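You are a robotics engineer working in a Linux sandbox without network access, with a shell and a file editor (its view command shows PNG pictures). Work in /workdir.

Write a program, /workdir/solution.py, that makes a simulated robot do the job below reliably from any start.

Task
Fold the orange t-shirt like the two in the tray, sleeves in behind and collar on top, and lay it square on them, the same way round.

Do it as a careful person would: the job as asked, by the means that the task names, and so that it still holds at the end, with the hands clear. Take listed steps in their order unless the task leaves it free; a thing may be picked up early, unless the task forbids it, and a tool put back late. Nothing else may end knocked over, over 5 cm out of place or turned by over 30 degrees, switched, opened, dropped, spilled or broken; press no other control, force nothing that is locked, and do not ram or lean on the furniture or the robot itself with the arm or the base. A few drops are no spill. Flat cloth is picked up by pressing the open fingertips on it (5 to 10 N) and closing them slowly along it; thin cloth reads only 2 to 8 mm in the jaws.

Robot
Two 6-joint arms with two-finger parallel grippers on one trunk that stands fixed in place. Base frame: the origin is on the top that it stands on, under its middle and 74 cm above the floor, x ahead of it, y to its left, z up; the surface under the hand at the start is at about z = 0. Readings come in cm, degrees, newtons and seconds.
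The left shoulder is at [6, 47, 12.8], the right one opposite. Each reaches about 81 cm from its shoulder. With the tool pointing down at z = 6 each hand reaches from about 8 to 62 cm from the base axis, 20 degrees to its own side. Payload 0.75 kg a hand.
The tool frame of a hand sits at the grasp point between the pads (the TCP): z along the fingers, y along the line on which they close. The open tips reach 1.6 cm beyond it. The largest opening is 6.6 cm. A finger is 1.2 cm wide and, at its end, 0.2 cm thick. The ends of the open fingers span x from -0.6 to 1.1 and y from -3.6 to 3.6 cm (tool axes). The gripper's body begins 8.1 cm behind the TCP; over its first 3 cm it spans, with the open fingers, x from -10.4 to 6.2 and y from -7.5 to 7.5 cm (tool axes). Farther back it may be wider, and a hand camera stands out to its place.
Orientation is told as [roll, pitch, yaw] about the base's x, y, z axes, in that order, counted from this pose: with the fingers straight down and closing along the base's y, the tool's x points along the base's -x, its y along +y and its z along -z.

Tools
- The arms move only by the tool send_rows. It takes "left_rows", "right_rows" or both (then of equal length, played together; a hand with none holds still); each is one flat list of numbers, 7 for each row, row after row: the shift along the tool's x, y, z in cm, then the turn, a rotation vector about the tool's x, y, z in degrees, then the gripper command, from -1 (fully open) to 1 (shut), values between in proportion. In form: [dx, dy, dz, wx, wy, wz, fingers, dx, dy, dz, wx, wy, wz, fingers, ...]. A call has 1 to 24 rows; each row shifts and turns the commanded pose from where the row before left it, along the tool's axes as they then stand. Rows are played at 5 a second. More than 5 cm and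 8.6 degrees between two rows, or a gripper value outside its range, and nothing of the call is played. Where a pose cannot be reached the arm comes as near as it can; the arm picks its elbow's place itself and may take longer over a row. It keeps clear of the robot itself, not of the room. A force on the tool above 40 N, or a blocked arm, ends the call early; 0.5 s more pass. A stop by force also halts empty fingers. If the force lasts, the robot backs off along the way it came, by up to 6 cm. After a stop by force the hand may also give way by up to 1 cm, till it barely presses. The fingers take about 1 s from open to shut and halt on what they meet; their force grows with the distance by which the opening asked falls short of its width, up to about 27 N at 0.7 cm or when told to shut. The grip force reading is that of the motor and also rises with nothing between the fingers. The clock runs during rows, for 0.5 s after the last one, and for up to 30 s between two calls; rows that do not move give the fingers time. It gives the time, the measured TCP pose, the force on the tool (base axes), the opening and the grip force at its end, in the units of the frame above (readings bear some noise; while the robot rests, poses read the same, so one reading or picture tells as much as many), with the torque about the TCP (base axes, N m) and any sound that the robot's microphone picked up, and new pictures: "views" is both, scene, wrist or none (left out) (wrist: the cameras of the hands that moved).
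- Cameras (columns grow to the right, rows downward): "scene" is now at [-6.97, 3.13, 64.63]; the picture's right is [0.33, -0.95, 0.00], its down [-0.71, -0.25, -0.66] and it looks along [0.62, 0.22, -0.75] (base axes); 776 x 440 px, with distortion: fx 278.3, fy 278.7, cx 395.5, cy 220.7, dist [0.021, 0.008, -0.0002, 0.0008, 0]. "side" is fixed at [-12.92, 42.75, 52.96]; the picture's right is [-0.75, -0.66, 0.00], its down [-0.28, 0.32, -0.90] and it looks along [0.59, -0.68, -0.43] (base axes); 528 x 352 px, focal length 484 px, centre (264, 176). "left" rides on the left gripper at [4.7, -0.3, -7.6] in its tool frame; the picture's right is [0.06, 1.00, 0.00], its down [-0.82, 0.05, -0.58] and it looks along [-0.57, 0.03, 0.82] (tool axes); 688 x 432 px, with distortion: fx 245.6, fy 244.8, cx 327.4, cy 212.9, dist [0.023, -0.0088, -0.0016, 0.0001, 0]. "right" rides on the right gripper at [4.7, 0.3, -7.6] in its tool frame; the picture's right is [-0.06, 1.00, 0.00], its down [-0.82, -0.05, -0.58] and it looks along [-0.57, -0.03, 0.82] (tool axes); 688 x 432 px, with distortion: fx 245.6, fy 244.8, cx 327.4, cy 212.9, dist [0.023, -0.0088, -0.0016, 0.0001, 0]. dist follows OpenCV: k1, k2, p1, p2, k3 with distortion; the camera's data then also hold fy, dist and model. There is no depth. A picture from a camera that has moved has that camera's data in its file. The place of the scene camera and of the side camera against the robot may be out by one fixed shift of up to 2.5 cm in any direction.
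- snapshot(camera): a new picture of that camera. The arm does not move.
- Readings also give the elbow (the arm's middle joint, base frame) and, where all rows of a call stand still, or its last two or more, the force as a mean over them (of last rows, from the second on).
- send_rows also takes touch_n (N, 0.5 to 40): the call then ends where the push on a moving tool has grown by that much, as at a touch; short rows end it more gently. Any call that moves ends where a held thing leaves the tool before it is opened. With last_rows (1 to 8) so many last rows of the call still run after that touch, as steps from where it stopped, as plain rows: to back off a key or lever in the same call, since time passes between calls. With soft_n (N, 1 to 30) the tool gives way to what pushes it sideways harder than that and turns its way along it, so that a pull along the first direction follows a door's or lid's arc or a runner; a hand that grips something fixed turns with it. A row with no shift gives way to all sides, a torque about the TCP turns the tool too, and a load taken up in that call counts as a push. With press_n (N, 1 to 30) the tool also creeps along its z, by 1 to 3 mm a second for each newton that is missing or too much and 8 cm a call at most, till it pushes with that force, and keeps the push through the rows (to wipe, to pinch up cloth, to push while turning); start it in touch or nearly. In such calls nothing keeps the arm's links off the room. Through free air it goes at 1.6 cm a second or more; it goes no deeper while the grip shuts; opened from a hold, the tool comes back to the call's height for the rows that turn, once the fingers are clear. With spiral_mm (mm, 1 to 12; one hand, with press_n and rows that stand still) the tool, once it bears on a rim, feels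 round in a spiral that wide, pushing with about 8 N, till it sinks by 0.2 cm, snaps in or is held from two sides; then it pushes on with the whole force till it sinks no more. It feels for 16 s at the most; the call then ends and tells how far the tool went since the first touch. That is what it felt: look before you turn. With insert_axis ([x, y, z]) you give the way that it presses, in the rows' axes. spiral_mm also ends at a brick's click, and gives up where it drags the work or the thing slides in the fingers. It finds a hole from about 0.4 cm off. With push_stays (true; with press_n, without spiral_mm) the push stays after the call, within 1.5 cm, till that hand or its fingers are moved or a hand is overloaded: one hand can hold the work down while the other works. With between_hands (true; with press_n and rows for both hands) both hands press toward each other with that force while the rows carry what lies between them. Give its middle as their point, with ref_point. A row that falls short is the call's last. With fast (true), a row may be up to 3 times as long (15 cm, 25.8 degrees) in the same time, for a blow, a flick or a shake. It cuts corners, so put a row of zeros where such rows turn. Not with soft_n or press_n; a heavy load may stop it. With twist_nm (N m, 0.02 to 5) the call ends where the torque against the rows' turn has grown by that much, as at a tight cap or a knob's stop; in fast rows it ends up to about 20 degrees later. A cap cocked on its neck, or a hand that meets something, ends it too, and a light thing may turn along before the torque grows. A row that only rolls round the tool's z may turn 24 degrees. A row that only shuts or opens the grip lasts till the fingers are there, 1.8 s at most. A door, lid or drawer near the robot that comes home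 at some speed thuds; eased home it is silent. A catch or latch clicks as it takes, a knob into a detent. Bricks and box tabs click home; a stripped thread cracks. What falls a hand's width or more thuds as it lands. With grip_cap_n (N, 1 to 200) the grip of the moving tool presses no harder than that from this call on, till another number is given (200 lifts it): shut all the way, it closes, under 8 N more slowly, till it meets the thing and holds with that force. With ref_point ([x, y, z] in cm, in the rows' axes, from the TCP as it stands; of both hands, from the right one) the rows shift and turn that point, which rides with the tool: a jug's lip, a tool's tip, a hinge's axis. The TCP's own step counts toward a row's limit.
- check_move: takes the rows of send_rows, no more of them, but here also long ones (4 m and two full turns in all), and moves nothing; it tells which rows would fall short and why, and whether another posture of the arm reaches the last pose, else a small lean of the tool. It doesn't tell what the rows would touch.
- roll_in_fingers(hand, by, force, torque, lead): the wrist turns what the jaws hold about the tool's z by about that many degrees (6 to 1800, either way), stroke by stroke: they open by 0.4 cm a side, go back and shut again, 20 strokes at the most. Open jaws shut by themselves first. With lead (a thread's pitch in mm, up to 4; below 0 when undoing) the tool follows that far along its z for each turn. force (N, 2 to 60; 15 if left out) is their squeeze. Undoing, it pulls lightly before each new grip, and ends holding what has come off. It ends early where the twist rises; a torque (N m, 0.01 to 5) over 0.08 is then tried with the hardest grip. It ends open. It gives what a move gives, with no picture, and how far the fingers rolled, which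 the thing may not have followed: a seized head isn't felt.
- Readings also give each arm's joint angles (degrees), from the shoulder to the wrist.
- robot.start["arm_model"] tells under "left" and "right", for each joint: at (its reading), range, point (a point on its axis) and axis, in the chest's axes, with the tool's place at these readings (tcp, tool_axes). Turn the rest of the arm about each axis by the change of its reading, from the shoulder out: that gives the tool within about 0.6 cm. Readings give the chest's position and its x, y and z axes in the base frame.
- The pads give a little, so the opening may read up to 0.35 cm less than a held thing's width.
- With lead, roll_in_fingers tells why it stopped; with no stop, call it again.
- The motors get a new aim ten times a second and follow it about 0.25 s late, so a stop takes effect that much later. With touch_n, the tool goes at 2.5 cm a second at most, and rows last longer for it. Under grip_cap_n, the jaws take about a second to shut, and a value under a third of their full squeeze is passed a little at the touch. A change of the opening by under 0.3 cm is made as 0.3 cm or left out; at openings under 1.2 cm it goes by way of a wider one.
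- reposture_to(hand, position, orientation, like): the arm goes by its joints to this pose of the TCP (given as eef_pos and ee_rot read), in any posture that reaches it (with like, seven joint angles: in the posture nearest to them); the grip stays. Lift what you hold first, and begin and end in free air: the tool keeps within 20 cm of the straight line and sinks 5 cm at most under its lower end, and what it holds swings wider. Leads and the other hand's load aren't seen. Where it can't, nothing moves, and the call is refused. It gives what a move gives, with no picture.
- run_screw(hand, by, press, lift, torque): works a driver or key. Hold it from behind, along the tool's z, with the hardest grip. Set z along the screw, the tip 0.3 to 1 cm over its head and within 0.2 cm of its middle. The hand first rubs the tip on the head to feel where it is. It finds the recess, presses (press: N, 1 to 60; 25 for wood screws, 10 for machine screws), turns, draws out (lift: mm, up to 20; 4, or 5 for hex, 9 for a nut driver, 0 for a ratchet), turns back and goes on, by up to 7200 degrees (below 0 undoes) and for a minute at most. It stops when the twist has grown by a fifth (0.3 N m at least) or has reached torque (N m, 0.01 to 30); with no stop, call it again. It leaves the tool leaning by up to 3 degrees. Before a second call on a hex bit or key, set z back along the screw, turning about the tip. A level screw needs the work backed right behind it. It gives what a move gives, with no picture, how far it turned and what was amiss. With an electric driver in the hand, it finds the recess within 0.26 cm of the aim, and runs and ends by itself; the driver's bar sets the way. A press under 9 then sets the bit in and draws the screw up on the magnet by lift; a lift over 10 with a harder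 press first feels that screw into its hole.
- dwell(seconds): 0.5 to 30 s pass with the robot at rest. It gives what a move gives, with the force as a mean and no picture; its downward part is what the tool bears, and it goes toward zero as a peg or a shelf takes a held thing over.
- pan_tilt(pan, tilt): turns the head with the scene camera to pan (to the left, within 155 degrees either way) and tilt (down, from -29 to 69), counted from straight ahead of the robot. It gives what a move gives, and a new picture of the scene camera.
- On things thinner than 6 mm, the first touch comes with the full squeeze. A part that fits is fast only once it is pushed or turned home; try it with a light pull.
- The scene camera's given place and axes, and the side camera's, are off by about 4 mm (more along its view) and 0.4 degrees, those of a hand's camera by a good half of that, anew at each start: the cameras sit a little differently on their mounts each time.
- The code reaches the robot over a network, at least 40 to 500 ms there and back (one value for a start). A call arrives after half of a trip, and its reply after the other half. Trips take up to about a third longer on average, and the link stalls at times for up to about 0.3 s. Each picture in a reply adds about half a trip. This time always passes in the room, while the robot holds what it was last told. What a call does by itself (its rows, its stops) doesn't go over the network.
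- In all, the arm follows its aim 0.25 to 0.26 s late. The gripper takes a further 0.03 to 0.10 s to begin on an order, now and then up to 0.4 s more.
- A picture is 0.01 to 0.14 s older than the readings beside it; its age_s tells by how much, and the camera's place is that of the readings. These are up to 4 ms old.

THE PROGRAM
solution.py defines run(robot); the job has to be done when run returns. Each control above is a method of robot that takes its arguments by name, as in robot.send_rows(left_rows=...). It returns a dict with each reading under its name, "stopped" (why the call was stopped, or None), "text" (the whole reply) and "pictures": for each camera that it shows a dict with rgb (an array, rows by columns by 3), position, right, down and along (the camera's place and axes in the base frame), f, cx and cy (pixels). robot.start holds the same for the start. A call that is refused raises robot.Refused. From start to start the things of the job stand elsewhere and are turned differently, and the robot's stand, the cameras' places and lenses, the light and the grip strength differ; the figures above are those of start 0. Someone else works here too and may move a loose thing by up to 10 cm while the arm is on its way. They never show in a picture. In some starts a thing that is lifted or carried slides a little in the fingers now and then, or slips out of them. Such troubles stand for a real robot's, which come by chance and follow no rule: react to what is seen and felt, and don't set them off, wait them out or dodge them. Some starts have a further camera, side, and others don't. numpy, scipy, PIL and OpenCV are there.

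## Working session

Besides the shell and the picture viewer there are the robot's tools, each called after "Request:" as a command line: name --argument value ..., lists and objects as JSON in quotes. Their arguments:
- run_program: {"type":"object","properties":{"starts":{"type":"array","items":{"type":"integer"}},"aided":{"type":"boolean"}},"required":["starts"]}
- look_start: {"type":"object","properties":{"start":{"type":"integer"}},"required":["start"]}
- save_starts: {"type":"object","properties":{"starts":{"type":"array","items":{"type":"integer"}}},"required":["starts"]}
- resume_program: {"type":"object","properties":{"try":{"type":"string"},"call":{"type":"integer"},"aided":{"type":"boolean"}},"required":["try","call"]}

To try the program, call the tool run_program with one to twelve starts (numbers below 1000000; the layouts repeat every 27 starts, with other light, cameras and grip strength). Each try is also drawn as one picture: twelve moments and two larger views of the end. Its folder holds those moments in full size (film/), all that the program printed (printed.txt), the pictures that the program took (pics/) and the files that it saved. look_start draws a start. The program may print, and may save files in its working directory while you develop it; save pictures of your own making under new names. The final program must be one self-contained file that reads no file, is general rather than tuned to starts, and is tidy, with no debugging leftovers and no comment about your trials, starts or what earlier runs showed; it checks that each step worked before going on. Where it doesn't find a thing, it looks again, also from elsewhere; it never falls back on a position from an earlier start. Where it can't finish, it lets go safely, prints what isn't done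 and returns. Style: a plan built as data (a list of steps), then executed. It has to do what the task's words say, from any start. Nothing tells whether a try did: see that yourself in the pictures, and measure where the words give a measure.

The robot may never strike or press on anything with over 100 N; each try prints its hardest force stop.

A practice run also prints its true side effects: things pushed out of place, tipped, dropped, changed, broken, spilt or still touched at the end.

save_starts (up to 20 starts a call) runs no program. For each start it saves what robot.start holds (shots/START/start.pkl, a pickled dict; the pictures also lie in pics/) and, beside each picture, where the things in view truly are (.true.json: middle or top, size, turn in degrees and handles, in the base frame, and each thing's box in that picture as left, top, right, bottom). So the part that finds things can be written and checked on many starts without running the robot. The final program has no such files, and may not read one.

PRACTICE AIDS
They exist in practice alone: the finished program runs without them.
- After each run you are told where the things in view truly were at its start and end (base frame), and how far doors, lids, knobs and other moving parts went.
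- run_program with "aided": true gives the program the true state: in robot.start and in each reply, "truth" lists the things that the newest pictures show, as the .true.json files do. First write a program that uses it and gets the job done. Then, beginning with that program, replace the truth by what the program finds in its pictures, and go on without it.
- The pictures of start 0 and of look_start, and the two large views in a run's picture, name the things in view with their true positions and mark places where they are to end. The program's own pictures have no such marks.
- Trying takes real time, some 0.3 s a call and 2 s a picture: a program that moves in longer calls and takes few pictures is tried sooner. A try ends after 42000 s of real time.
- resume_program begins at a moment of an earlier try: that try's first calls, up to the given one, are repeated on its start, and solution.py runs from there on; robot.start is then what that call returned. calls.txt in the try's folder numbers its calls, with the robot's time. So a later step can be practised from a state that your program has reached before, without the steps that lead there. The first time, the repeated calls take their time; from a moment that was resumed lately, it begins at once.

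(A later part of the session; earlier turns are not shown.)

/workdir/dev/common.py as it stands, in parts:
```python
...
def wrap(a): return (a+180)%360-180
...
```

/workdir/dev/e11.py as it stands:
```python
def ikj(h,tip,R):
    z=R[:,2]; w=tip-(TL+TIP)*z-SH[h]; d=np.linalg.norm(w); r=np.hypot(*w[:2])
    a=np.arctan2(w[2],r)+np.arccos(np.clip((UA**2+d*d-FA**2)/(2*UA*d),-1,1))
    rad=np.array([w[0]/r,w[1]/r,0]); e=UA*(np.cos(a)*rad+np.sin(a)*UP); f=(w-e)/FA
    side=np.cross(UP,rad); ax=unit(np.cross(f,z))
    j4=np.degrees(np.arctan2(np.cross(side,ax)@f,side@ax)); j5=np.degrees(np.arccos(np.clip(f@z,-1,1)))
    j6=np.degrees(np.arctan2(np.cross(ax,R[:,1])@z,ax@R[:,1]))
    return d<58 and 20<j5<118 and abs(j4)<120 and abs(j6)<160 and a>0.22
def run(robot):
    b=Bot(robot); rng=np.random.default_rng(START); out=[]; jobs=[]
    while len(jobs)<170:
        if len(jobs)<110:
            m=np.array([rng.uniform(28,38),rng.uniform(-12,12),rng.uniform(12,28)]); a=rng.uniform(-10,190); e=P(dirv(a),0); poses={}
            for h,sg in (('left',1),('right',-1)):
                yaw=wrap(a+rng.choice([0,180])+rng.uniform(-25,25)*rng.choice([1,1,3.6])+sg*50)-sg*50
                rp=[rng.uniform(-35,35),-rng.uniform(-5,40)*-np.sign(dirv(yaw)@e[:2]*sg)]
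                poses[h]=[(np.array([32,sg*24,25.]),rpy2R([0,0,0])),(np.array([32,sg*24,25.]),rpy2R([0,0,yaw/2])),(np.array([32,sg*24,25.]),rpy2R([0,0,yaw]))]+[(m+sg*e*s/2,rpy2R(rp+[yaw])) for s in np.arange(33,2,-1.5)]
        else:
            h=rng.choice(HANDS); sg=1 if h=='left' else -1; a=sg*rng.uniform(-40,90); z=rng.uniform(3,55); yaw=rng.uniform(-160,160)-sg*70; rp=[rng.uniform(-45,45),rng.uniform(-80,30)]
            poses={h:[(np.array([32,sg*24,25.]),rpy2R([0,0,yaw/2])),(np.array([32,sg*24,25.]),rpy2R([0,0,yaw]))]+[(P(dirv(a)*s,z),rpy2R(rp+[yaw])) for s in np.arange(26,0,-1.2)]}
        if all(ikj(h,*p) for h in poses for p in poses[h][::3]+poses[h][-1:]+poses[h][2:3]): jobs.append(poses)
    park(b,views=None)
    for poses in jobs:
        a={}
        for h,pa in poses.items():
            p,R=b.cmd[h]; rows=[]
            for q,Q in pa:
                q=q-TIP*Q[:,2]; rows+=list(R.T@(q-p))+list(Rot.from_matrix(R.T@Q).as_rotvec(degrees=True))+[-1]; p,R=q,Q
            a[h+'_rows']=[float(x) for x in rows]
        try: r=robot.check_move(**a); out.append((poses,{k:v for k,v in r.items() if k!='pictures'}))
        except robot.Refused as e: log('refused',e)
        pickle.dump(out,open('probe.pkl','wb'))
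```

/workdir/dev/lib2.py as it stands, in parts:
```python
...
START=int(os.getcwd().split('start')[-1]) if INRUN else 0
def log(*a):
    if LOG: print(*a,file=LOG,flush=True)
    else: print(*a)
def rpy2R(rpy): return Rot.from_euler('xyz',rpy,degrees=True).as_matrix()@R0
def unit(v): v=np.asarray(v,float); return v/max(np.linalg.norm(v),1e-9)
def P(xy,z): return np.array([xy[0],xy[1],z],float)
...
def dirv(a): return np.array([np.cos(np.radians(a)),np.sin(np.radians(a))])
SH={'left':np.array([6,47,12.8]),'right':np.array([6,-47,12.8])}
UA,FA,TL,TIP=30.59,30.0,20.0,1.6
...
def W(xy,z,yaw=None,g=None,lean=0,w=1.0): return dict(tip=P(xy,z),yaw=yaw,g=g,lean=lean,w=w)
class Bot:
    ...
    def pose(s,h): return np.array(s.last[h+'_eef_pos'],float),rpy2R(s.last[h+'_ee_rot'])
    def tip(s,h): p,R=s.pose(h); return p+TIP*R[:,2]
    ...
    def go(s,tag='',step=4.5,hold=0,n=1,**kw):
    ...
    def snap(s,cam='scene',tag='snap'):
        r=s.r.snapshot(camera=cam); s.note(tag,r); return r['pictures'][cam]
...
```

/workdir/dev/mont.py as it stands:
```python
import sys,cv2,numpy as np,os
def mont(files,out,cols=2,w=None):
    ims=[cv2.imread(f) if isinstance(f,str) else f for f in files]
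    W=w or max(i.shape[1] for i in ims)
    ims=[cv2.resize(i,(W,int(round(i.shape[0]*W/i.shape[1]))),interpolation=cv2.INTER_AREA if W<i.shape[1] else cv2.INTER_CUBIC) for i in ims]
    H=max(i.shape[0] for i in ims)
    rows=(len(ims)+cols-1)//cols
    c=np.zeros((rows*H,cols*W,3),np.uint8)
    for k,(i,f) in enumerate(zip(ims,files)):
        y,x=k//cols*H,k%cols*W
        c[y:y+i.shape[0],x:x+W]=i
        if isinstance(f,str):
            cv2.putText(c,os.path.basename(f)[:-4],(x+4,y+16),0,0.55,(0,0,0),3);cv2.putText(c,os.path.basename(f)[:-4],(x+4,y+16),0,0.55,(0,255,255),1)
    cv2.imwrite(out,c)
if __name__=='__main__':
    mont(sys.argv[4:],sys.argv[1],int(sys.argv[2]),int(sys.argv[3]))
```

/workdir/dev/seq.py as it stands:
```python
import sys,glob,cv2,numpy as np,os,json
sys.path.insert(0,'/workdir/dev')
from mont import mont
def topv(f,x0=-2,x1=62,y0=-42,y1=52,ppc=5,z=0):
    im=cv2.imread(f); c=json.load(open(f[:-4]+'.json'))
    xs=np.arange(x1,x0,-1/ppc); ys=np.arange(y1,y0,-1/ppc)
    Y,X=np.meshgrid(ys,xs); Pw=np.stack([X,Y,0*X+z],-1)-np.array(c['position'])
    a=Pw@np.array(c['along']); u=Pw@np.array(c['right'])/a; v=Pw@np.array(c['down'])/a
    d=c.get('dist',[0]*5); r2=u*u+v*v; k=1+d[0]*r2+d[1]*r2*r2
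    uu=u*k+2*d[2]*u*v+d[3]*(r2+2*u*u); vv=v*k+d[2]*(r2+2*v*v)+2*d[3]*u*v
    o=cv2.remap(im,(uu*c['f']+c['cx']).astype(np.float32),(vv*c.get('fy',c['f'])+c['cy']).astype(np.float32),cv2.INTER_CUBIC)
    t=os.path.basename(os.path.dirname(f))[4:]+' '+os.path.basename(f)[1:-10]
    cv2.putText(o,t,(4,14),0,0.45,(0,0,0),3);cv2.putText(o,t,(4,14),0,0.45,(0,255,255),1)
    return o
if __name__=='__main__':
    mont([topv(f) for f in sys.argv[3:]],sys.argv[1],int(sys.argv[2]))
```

```bash
cd /workdir; python3 - <<'E'
import pickle,re,collections
o=pickle.load(open('runs/021_start0/probe.pkl','rb'))
for i in (0,1,2,3,120,121,122,123): print({k:str(v)[:520] for k,v in o[i][1].items()})
c=collections.Counter(x for p,r in o for x in set(re.findall(r'row \d+: ([^;)]*)',r['text'])))
print(c)
E
```

```text
{'stopped': 'None', 'text': 'every row is in reach', 'every row is in reach': '', 'truth': "[{'name': 'orange t-shirt', 'centre': [31.6, -2.0, 3.4], 'corners': [[40.0, -6.9, 0.2], [30.5, 8.7, 0.7], [24.2, 3.3, 4.3], [29.1, -12.5, 1.0]], 'top_z': 11.3, 'own_corners': [[34.9, 1.8, 0.1], [32.6, -4.4, 0.1], [31.4, -11.4, 0.1], [30.4, 5.8, 0.1]], 'lies_open': 0.18, 'neck': [31.8, -5.3, 6.2]}, {'name': 'folded green t-shirt', 'centre': [35.6, 38.9, 3.5], 'size': [18.9, 22.9, 2.1], 'yaw': 86.0, 'tilt': 0, 'foot_top_z': [2.5, 4.6]}, {'name': 'folded blue t-shirt', 'centre': [34.6, 38.9, 1.4], 'size': [18.9, 22.9,"}
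{'stopped': 'None', 'text': 'every row is in reach', 'every row is in reach': '', 'truth': "[{'name': 'orange t-shirt', 'centre': [31.6, -2.0, 3.4], 'corners': [[40.0, -6.9, 0.2], [30.5, 8.7, 0.7], [24.2, 3.3, 4.3], [29.1, -12.5, 1.0]], 'top_z': 11.3, 'own_corners': [[34.9, 1.8, 0.1], [32.6, -4.4, 0.1], [31.4, -11.4, 0.1], [30.4, 5.8, 0.1]], 'lies_open': 0.18, 'neck': [31.8, -5.3, 6.2]}, {'name': 'folded green t-shirt', 'centre': [35.6, 38.9, 3.5], 'size': [18.9, 22.9, 2.1], 'yaw': 86.0, 'tilt': 0, 'foot_top_z': [2.5, 4.6]}, {'name': 'folded blue t-shirt', 'centre': [34.6, 38.9, 1.4], 'size': [18.9, 22.9,"}
{'stopped': 'None', 'text': 'left hand would fall short: row 20 (row 20: the arm would meet the other arm; short by 0.4 cm and 0.0 degrees; another posture of the arm reaches the last pose)', 'left hand would fall short': 'row 20 (row 20: the arm would meet the other arm; short by 0.4 cm and 0.0 degrees; another posture of the arm reaches the last pose)', 'truth': "[{'name': 'orange t-shirt', 'centre': [31.6, -2.0, 3.4], 'corners': [[40.0, -6.9, 0.2], [30.5, 8.7, 0.7], [24.2, 3.3, 4.3], [29.1, -12.5, 1.0]], 'top_z': 11.3, 'own_corners': [[34.9, 1.8, 0.1], [32.6, -4.4, 0.1], [31.4, -11.4, 0.1], [30.4, 5.8, 0.1]], 'lies_open': 0.18, 'neck': [31.8, -5.3, 6.2]}, {'name': 'folded green t-shirt', 'centre': [35.6, 38.9, 3.5], 'size': [18.9, 22.9, 2.1], 'yaw': 86.0, 'tilt': 0, 'foot_top_z': [2.5, 4.6]}, {'name': 'folded blue t-shirt', 'centre': [34.6, 38.9, 1.4], 'size': [18.9, 22.9,"}
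{'stopped': 'None', 'text': 'every row is in reach', 'every row is in reach': '', 'truth': "[{'name': 'orange t-shirt', 'centre': [31.6, -2.0, 3.4], 'corners': [[40.0, -6.9, 0.2], [30.5, 8.7, 0.7], [24.2, 3.3, 4.3], [29.1, -12.5, 1.0]], 'top_z': 11.3, 'own_corners': [[34.9, 1.8, 0.1], [32.6, -4.4, 0.1], [31.4, -11.4, 0.1], [30.4, 5.8, 0.1]], 'lies_open': 0.18, 'neck': [31.8, -5.3, 6.2]}, {'name': 'folded green t-shirt', 'centre': [35.6, 38.9, 3.5], 'size': [18.9, 22.9, 2.1], 'yaw': 86.0, 'tilt': 0, 'foot_top_z': [2.5, 4.6]}, {'name': 'folded blue t-shirt', 'centre': [34.6, 38.9, 1.4], 'size': [18.9, 22.9,"}
{'stopped': 'None', 'text': 'every row is in reach', 'every row is in reach': '', 'truth': "[{'name': 'orange t-shirt', 'centre': [31.6, -2.0, 3.4], 'corners': [[40.0, -6.9, 0.2], [30.5, 8.7, 0.7], [24.2, 3.3, 4.3], [29.1, -12.5, 1.0]], 'top_z': 11.3, 'own_corners': [[34.9, 1.8, 0.1], [32.6, -4.4, 0.1], [31.4, -11.4, 0.1], [30.4, 5.8, 0.1]], 'lies_open': 0.18, 'neck': [31.8, -5.3, 6.2]}, {'name': 'folded green t-shirt', 'centre': [35.6, 38.9, 3.5], 'size': [18.9, 22.9, 2.1], 'yaw': 86.0, 'tilt': 0, 'foot_top_z': [2.5, 4.6]}, {'name': 'folded blue t-shirt', 'centre': [34.6, 38.9, 1.4], 'size': [18.9, 22.9,"}
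{'stopped': 'None', 'text': 'every row is in reach', 'every row is in reach': '', 'truth': "[{'name': 'orange t-shirt', 'centre': [31.6, -2.0, 3.4], 'corners': [[40.0, -6.9, 0.2], [30.5, 8.7, 0.7], [24.2, 3.3, 4.3], [29.1, -12.5, 1.0]], 'top_z': 11.3, 'own_corners': [[34.9, 1.8, 0.1], [32.6, -4.4, 0.1], [31.4, -11.4, 0.1], [30.4, 5.8, 0.1]], 'lies_open': 0.18, 'neck': [31.8, -5.3, 6.2]}, {'name': 'folded green t-shirt', 'centre': [35.6, 38.9, 3.5], 'size': [18.9, 22.9, 2.1], 'yaw': 86.0, 'tilt': 0, 'foot_top_z': [2.5, 4.6]}, {'name': 'folded blue t-shirt', 'centre': [34.6, 38.9, 1.4], 'size': [18.9, 22.9,"}
{'stopped': 'None', 'text': "left hand would fall short: row 21, 22, 23, 24 (row 21: the arm would meet the robot's body; short by 1.1 cm and 0.0 degrees; no clear posture reaches the last pose from here; it does with the tool turned by [-4.0, -20.0, 22.0] degrees about the base axes)", 'left hand would fall short': "row 21, 22, 23, 24 (row 21: the arm would meet the robot's body; short by 1.1 cm and 0.0 degrees; no clear posture reaches the last pose from here; it does with the tool turned by [-4.0, -20.0, 22.0] degrees about the base axes)", 'truth': "[{'name': 'orange t-shirt', 'centre': [31.6, -2.0, 3.4], 'corners': [[40.0, -6.9, 0.2], [30.5, 8.7, 0.7], [24.2, 3.3, 4.3], [29.1, -12.5, 1.0]], 'top_z': 11.3, 'own_corners': [[34.9, 1.8, 0.1], [32.6, -4.4, 0.1], [31.4, -11.4, 0.1], [30.4, 5.8, 0.1]], 'lies_open': 0.18, 'neck': [31.8, -5.3, 6.2]}, {'name': 'folded green t-shirt', 'centre': [35.6, 38.9, 3.5], 'size': [18.9, 22.9, 2.1], 'yaw': 86.0, 'tilt': 0, 'foot_top_z': [2.5, 4.6]}, {'name': 'folded blue t-shirt', 'centre': [34.6, 38.9, 1.4], 'size': [18.9, 22.9,"}
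{'stopped': 'None', 'text': "right hand would fall short: row 9, 10, 11, 12, 13, 14, 15, 16, 17, 18, 19, 20, 21, 22, 23, 24 (row 9: the arm would meet the robot's body; short by 1.2 cm and 0.0 degrees; no clear posture reaches the last pose from here)", 'right hand would fall short': "row 9, 10, 11, 12, 13, 14, 15, 16, 17, 18, 19, 20, 21, 22, 23, 24 (row 9: the arm would meet the robot's body; short by 1.2 cm and 0.0 degrees; no clear posture reaches the last pose from here)", 'truth': "[{'name': 'orange t-shirt', 'centre': [31.6, -2.0, 3.4], 'corners': [[40.0, -6.9, 0.2], [30.5, 8.7, 0.7], [24.2, 3.3, 4.3], [29.1, -12.5, 1.0]], 'top_z': 11.3, 'own_corners': [[34.9, 1.8, 0.1], [32.6, -4.4, 0.1], [31.4, -11.4, 0.1], [30.4, 5.8, 0.1]], 'lies_open': 0.18, 'neck': [31.8, -5.3, 6.2]}, {'name': 'folded green t-shirt', 'centre': [35.6, 38.9, 3.5], 'size': [18.9, 22.9, 2.1], 'yaw': 86.0, 'tilt': 0, 'foot_top_z': [2.5, 4.6]}, {'name': 'folded blue t-shirt', 'centre': [34.6, 38.9, 1.4], 'size': [18.9, 22.9,"}
Counter({"the arm would meet the robot's body": 29, 'the arm would meet the other arm': 13, 'joint 6 at its end (1 is at the shoulder': 2})
```

```bash
cd /workdir; python3 - <<'E'
import re
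s=open('dev/e11.py').read()
s=s[:s.index('def run')]+'''
def run(robot):
    b=Bot(robot); rng=np.random.default_rng(START); out=[]
    for yawr,ln in ((90,0),(170,20),(-10,0),(210,0)):
        c=np.array([34,-2,16.])
        b.go('set',left=W([30,34],25,-30,1),right=W(c,16,yawr,1,lean=ln)); jobs=[]
        while len(jobs)<55:
            a=rng.uniform(-10,190); e=P(dirv(a),0); h='left'
            yaw=wrap(a+rng.choice([0,180])+rng.uniform(-25,25)*rng.choice([1,1,3.6])+50)-50
            rp=[rng.uniform(-30,30),rng.uniform(-5,40)*np.sign(dirv(yaw)@e[:2])]
            pa=[(np.array([32,32,25.]),rpy2R([0,0,yaw/2-15])),(np.array([32,32,25.]),rpy2R([0,0,yaw]))]+[(c+e*s,rpy2R(rp+[yaw])) for s in np.arange(27,1,-1.2)]
            if all(ikj(h,*p) for p in pa[1::2]) and np.linalg.norm(pa[2][0][:2])>22: jobs.append(pa)
        for pa in jobs:
            p,R=b.cmd[h]; rows=[]
            for q,Q in pa:
                q=q-TIP*Q[:,2]; rows+=list(R.T@(q-p))+list(Rot.from_matrix(R.T@Q).as_rotvec(degrees=True))+[1]; p,R=q,Q
            try: r=robot.check_move(left_rows=[float(x) for x in rows]); out.append((pa,(b.tip('right'),b.pose('right')[1]),r['text']))
            except robot.Refused as e: log('refused',e)
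        pickle.dump(out,open('probe.pkl','wb'))
        b.snap()
'''
open('dev/e12.py','w').write(s)
E
cat dev/lib2.py dev/common.py dev/e12.py > solution.py
```

```text
(no output)
```

Request:
run_program --starts '[19]' --aided true

```text
start 19: the program ran to its end; ended at 53 s after 229 calls; force stops 0; side effects: none; picture: runs/022_start19/film.png
truly, at the start (base frame, cm): orange t-shirt middle [32.4, -3.8, 3.4], its own corners (two of the hem, then the upper outer ends) [[33.3, 1.2, 0.1], [34.5, -5.4, 0.1], [37.0, -12.0, 0.1], [27.3, 2.3, 0.1]], the middle of its top edge [34.2, -6.6, 6.2], 18% lying open; folded green t-shirt middle [37.4, 36.4, 3.5], turned 89.0 degrees; folded blue t-shirt middle [36.3, 36.7, 1.4], turned 86.0 degrees; ironing tray middle [38.0, 35.9, 0.7], turned 88.0 degrees
truly, at the end (base frame, cm): orange t-shirt middle [32.4, -3.8, 3.4], its own corners (two of the hem, then the upper outer ends) [[33.3, 1.2, 0.1], [34.5, -5.4, 0.1], [37.0, -12.0, 0.1], [27.3, 2.3, 0.1]], the middle of its top edge [34.2, -6.6, 6.2], 18% lying open; folded green t-shirt middle [37.4, 36.4, 3.5], turned 89.0 degrees; folded blue t-shirt middle [36.3, 36.7, 1.4], turned 86.0 degrees; ironing tray middle [38.0, 35.9, 0.7], turned 88.0 degrees
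```

```bash
cd /workdir; cat > tmp/fitcol.py <<'E'
import pickle,re,collections,numpy as np,sys
sys.path.insert(0,'dev')
from lib2 import *
from scipy.optimize import least_squares
o=pickle.load(open('runs/022_start19/probe.pkl','rb'))
print(collections.Counter(x for p,q,t in o for x in set(re.findall(r'\(row \d+: ([^;)]*)',t)) or [t]))
def elbow(h,tip,R):
    z=R[:,2]; w=tip-(TL+TIP)*z-SH[h]; d=np.linalg.norm(w); r=np.hypot(*w[:2])
    a=np.arctan2(w[2],r)+np.arccos(np.clip((UA**2+d*d-FA**2)/(2*UA*d),-1,1))
    return SH[h]+UA*(np.cos(a)*np.array([w[0]/r,w[1]/r,0])+np.sin(a)*UP),w+SH[h]
D=[]
for pa,(q,Q),t in o:
    m=re.search(r'\(row (\d+): the arm would meet the other arm; short by ([\d.]+) cm and ([\d.]+)',t)
    if m and int(m[1])>3:
        p,R=pa[int(m[1])-1]; e=unit(pa[2][0]-pa[3][0]); D.append((p+e*float(m[2]),R,q,Q))
print(len(D),np.round(np.percentile([np.linalg.norm(d[0]-d[2]) for d in D],[0,10,50,90,100]),1))
p,R,q,Q=[np.array(x) for x in zip(*D)]
def sph(x):
    # tool frame from fingertip
    return np.array([[0,0,-2,x[0]],[0,0,-6,x[1]],[x[2],0,-12,x[3]],[x[4],x[5],x[6],x[7]],[x[4],-x[5],x[6],x[7]],[x[8],0,x[9],x[10]],[x[11],0,x[12],x[13]],[0,0,-17,x[14]],[0,0,-21.6,x[15]]])
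def res(x,reg=1):
    s=sph(x); A=p[:,None]+np.einsum('nij,kj->nki',R,s[:,:3]); B=q[:,None]+np.einsum('nij,kj->nki',Q,s[:,:3])
    d=np.linalg.norm(A[:,:,None]-B[:,None],axis=-1)-s[:,3][:,None]-s[:,3]
    if not reg: return d.reshape(len(d),-1)
    return np.r_[d.min((1,2)),0.25*(x-x0)]
x0=np.array([1.5,2.5,0,4.5,0,5,-11.5,3.5,-8,-11,3.5,4,-10,3,4.5,4.5])
best=None
for k in range(12):
    r=least_squares(res,x0+np.random.randn(len(x0))*0.8*(k>0),loss='soft_l1',f_scale=0.7)
    if best is None or r.cost<best.cost: best=r
print(np.round(sph(best.x),1)); d=res(best.x,0); print(np.round(np.percentile(d.min(1),[0,2,10,50,90,98,100]),2)); print(collections.Counter(tuple(sorted(map(int,divmod(k,9)))) for k in d.argmin(1)))
S=sph(best.x)
# body
for st in (0,19):
  for poses,r in pickle.load(open(f'runs/021_start{st}/probe.pkl','rb'))[110:]:
    h=list(poses)[0]; pa=poses[h]
    m=re.search(r"\(row (\d+): the arm would meet the robot's body; short by ([\d.]+) cm and ([\d.]+)",r['text'])
    if m and int(m[1])>3:
        t,T=pa[int(m[1])-1]; t=t+unit(pa[2][0]-pa[3][0])*float(m[2]); A=t+S[:,:3]@T.T
        dd=np.hypot(A[:,0],A[:,1])-S[:,3]; k=dd.argmin(); print(k,np.round(A[k],0),round(dd[k],1),end=' | ')
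E
python3 tmp/fitcol.py; python3 dev/mont.py tmp/m.png 2 776 runs/022_start19/v*snap*.png
```

```text
Counter({'the arm would meet the other arm': 164, 'every row is in reach': 54, 'joint 6 at its end (1 is at the shoulder': 2})
164 [ 2.3  4.1  8.  13.1 18. ]
[[  0.    0.   -2.    1.6]
 [  0.    0.   -6.    1.7]
 [ -1.6   0.  -12.    1.4]
 [  1.4   6.1  -9.1   1.4]
 [  1.4  -6.1  -9.1   1.4]
 [ -9.7   0.  -13.3   2.1]
 [  4.9   0.  -10.2  -0.3]
 [  0.    0.  -17.    3.6]
 [  0.    0.  -21.6   3.3]]
[-1.3  -0.87 -0.61 -0.01  0.62  1.25  1.6 ]
Counter({(5, 7): 108, (5, 5): 11, (2, 5): 8, (7, 7): 8, (1, 4): 7, (2, 4): 5, (0, 0): 4, (4, 6): 3, (3, 5): 2, (3, 4): 2, (4, 4): 2, (2, 3): 1, (4, 5): 1, (5, 6): 1, (3, 6): 1})
5 [ 1.  0. 49.] -1.4 | 0 [ 2.  3. 20.] 1.8 | 0 [ 2. -5. 13.] 3.9 | 0 [ 1.  2. 19.] 0.6 | 0 [ 1. -2. 32.] 0.7 | 0 [-1.  6. 14.] 4.7 | 5 [4. 3. 7.] 3.1 | 0 [ 4. -1. 16.] 2.3 | 0 [ 2.  2. 20.] 0.9 | 5 [ 1. -0. 34.] -1.2 | 0 [4. 2. 7.] 2.4 | 0 [-1. -3. 47.] 1.4 | 0 [-0.  6. 18.] 4.2 | 0 [ 1.  4. 21.] 2.7 | 0 [ 5. -1. 10.] 3.4 | 3 [ 2. -1. 20.] 1.0 | 5 [-1.  1. 28.] -0.6 | 1 [-1.  3. 38.] 1.3 | 0 [ 1.  3. 20.] 1.4 | 3 [-1. -5. 17.] 3.7 | 0 [ 0. -2. 21.] 0.6 | 4 [ 1. -2. 37.] 0.9 | 3 [ 2. -1. 25.] 0.7 | 0 [ 0.  2. 29.] 0.9 | 5 [-1.  3. 35.] 0.6 | 7 [ 5.  6. 27.] 4.1 | 0 [ 0.  7. 16.] 5.1 | 0 [ 2.  4. 20.] 3.0 | 5 [-5. -4. 28.] 3.9 | 0 [ 1.  1. 36.] -0.7 | 0 [ 2. -0.  9.] 0.6 | 0 [ 2.  4. 14.] 2.5 | 2 [-0. -2. 39.] 0.8 | 7 [ 2.  4. 31.] 0.4 | 7 [ 4.  2. 18.] 0.3 | 0 [ 2. -3.  9.] 2.2 | 5 [-6.  4. 27.] 4.6 | 0 [ 5. -2. 12.] 3.5 | 7 [ 3.  4. 28.] 1.3 | 7 [ 2. -5. 25.] 1.7 | 0 [ 1.  1. 29.] -0.1 | 0 [ 0. -6. 15.] 4.3 | 0 [ 2. -1. 19.] 0.8 | 3 [ 5. -3.  7.] 4.2 | 4 [ 5. -1. 16.] 3.8 | 3 [ 1. -4. 16.] 2.3 | 3 [ 4. -4.  5.] 4.3 | 7 [ 1. -3. 20.] -0.5 | 4 [-1.  1. 23.] -0.2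 | 4 [ 1.  1. 24.] 0.2 | 0 [ 2.  1. 44.] 0.1 | 0 [ 7. -2.  5.] 5.6 | 8 [ 1.  3. 20.] 0.0 | 5 [-6. -0. 40.] 3.7 | 4 [-3.  2. 26.] 1.9 | 3 [-3. -4. 17.] 4.0 | 7 [ 1.  5. 37.] 1.8 | 7 [-0.  3. 34.] -0.3 | 2 [-1.  0. 39.] -0.4 | 7 [-1. -4. 39.] -0.1 | 3 [ 4. -4. 17.] 4.4 | 5 [ 1.  4. 22.] 2.2 | 5 [-2.  9. 18.] 7.2 | 3 [ 1.  1. 19.] 0.1 | 0 [ 0. -4. 14.] 2.3 | 5 [-3.  4. 24.] 2.9 | 5 [ 3.  0. 13.] 0.8 | 3 [-0.  2. 30.] 0.6 | 5 [ 6. -3. 18.] 4.9 | 0 [ 2. -3. 37.] 2.0 | 
```

View /workdir/tmp/m.png

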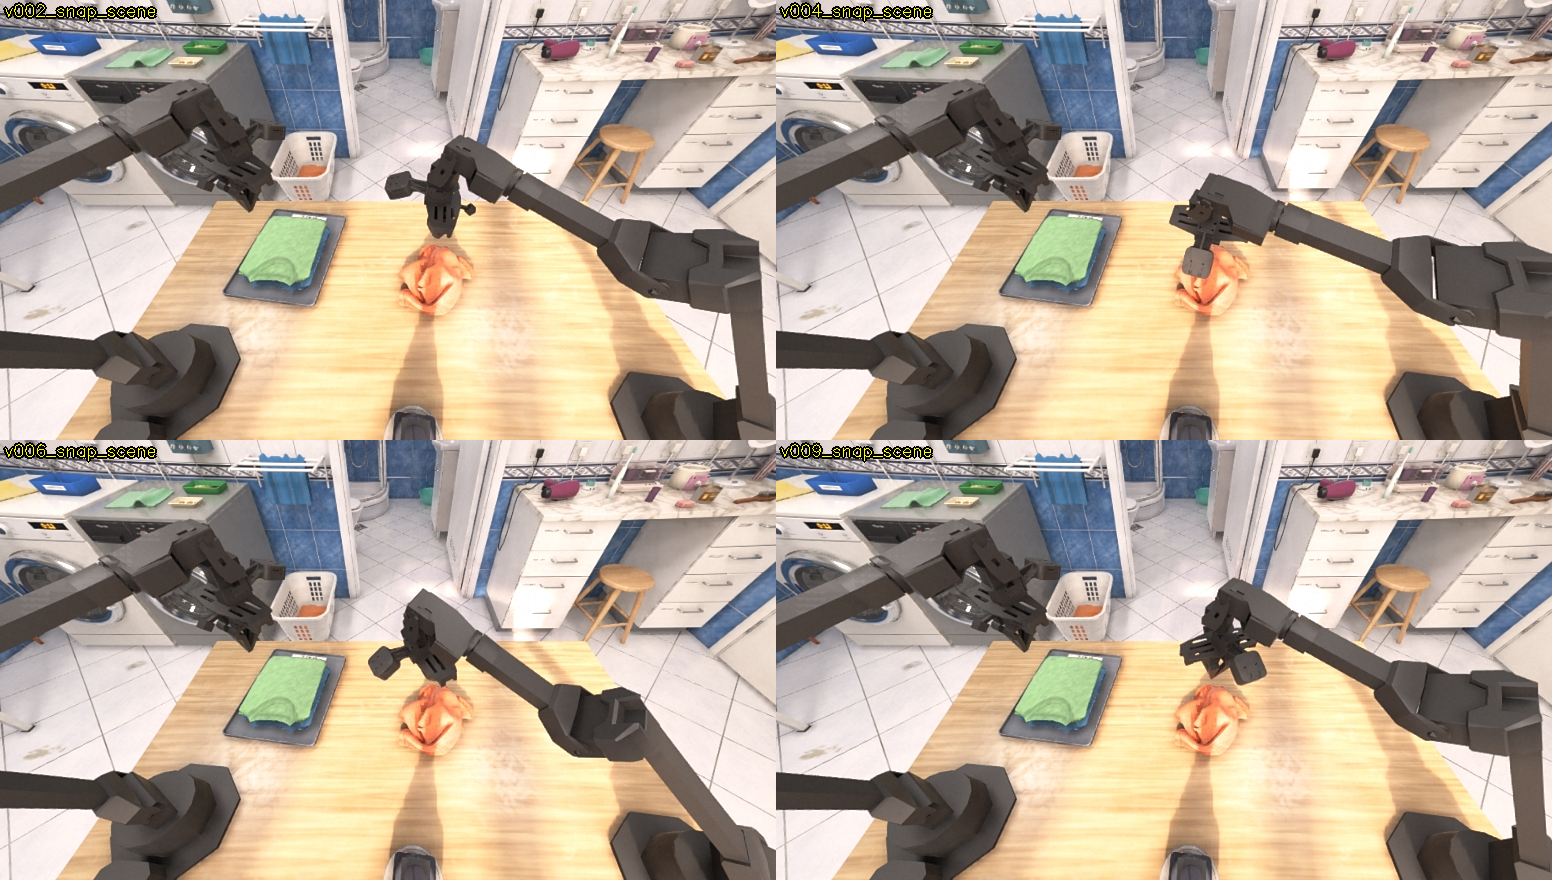

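```bash
cd /workdir; cat > tmp/a.py <<'E'
import sys,glob,pickle; sys.path.insert(0,'dev')
from seq import *
print({tuple(np.round(pickle.load(open(f'shots/{i}/start.pkl','rb'))['arm_model'][h]['point'][1],1)) for i in range(40) for h in('left','right')})
fs=['runs/010_start1/v016_diag_scene.png','runs/010_start19/v016_diag_scene.png','runs/010_start16/v016_diag_scene.png','runs/011_start24/v016_diag_scene.png']
ims=[]
for f in fs:
    o=topv(f,0,62,-42,52,5); b,g,r=cv2.GaussianBlur(o.astype(np.float32),(0,0),1.0).transpose(2,0,1)
    c=lambda x,lo,hi: cv2.applyColorMap(np.clip((x-lo)/(hi-lo)*255,0,255).astype(np.uint8),cv2.COLORMAP_TURBO)
    ims+=[o,c((r-g)/(r-b+12),0,1),c((r-g)-(g-b),-60,60),c((r-g)/(r+10),0,0.5)]
mont(ims,'tmp/m.png',4)
E
python3 tmp/a.py
```

```text
{(np.float64(6.0), np.float64(47.0), np.float64(0.0)), (np.float64(6.0), np.float64(-47.0), np.float64(0.0))}
```

View /workdir/tmp/m.png

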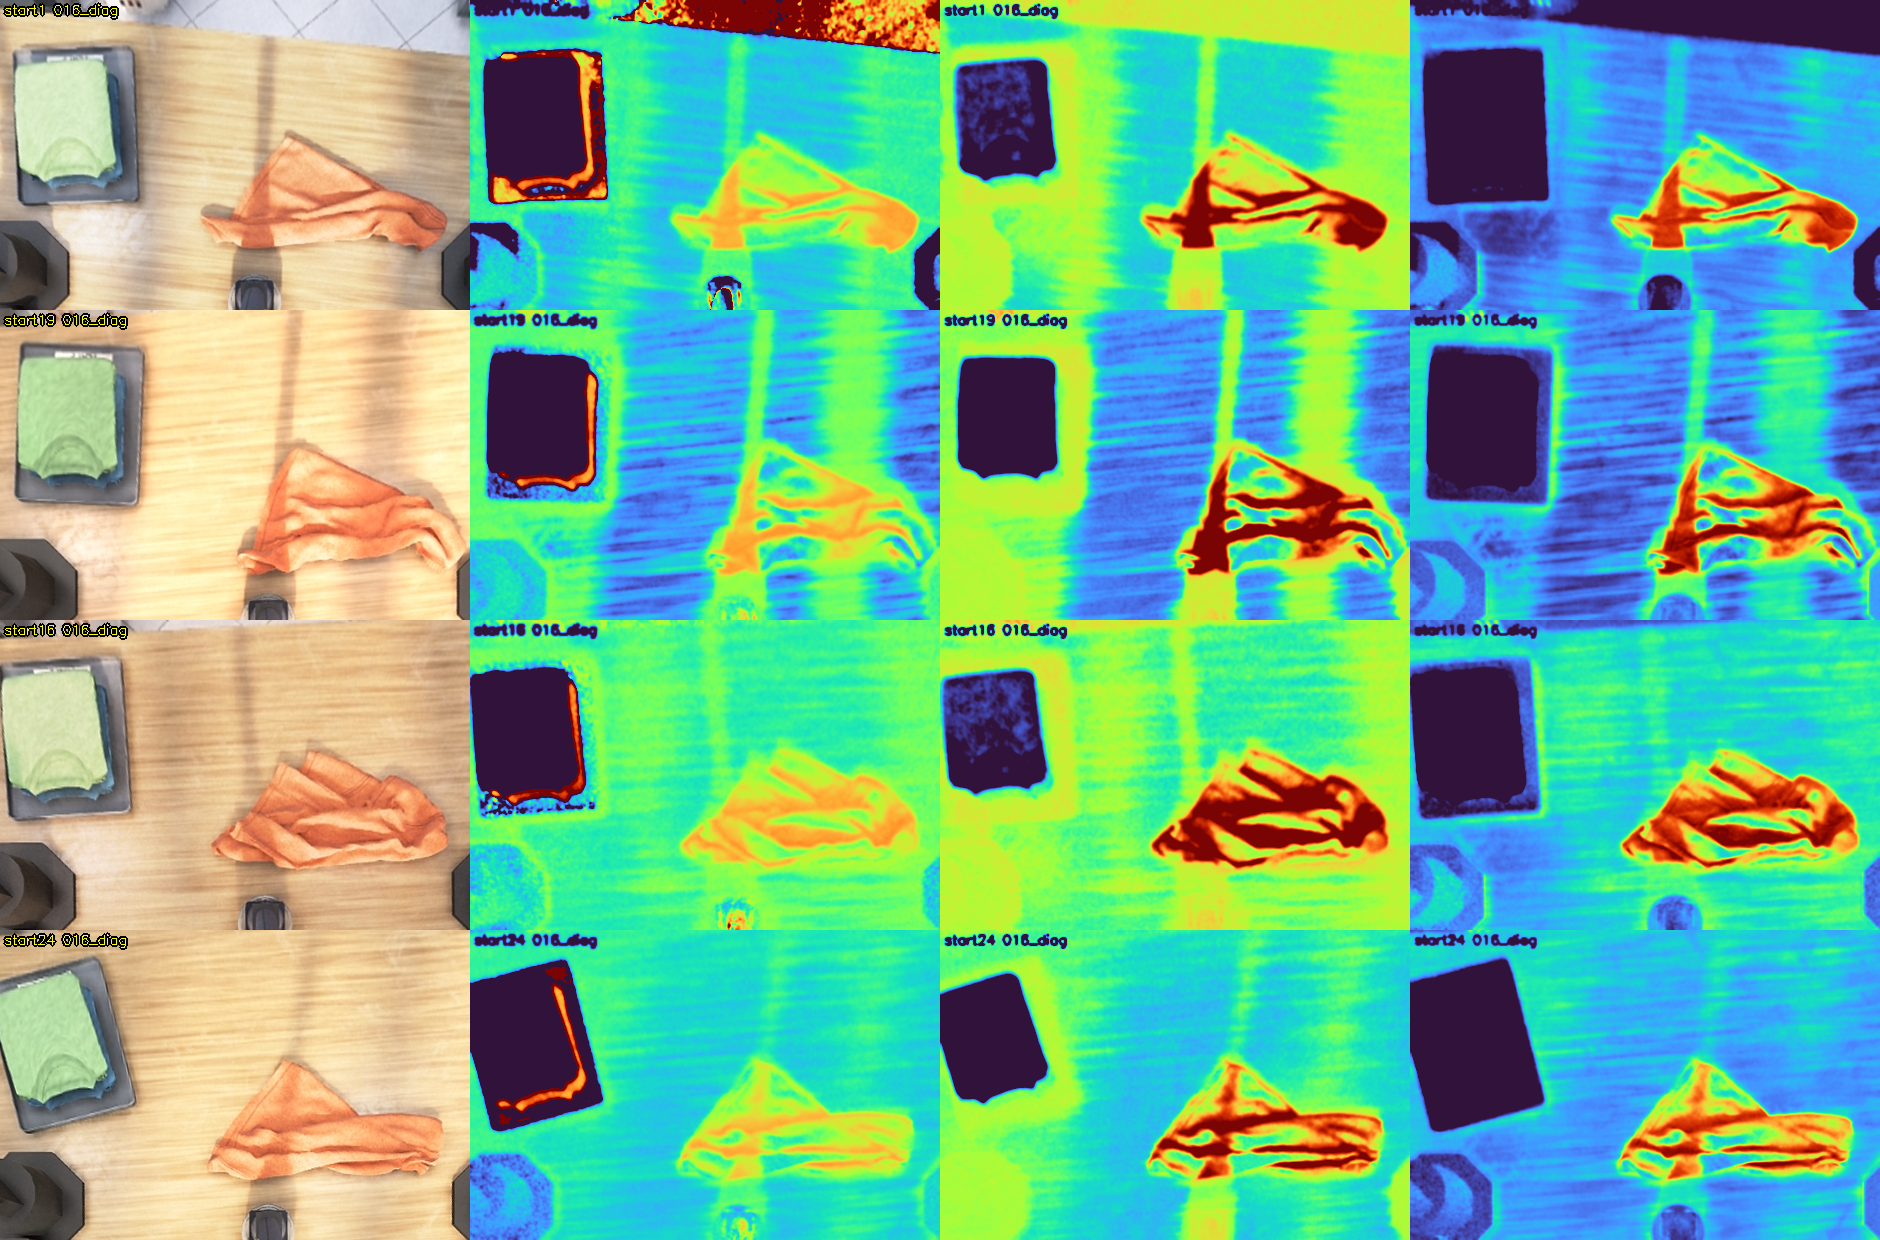

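```bash
cd /workdir; cat > tmp/a.py <<'E'
import sys,glob,pickle; sys.path.insert(0,'dev')
from seq import *
fs=['runs/010_start1/v016_diag_scene.png','runs/011_start19/v016_diag_scene.png','runs/010_start16/v016_diag_scene.png','runs/011_start24/v016_diag_scene.png']
ims=[]
G=lambda x,s,t=None: cv2.GaussianBlur(x,(0,0),s,sigmaY=t or s)
for f in fs:
    o=topv(f,4,54,-42,30,6); b,g,r=G(o.astype(np.float32),1.0).transpose(2,0,1)
    c=lambda x,lo,hi: cv2.applyColorMap(np.clip((x-lo)/(hi-lo)*255,0,255).astype(np.uint8),cv2.COLORMAP_TURBO)
    def sc(x,y,xr,yr):
        H=np.histogram2d(y[20:].ravel(),x[20:].ravel(),[150,216],[yr,xr])[0][::-1]; return cv2.resize(c(np.log1p(H),0,5),(432,300),interpolation=0)
    ims+=[o,c(r,215,256),sc(g,r,(60,256),(156,256)),sc(g,g-b,(60,256),(0,100))]
mont(ims,'tmp/m.png',4)
E
python3 tmp/a.py
```

```text
(no output)
```

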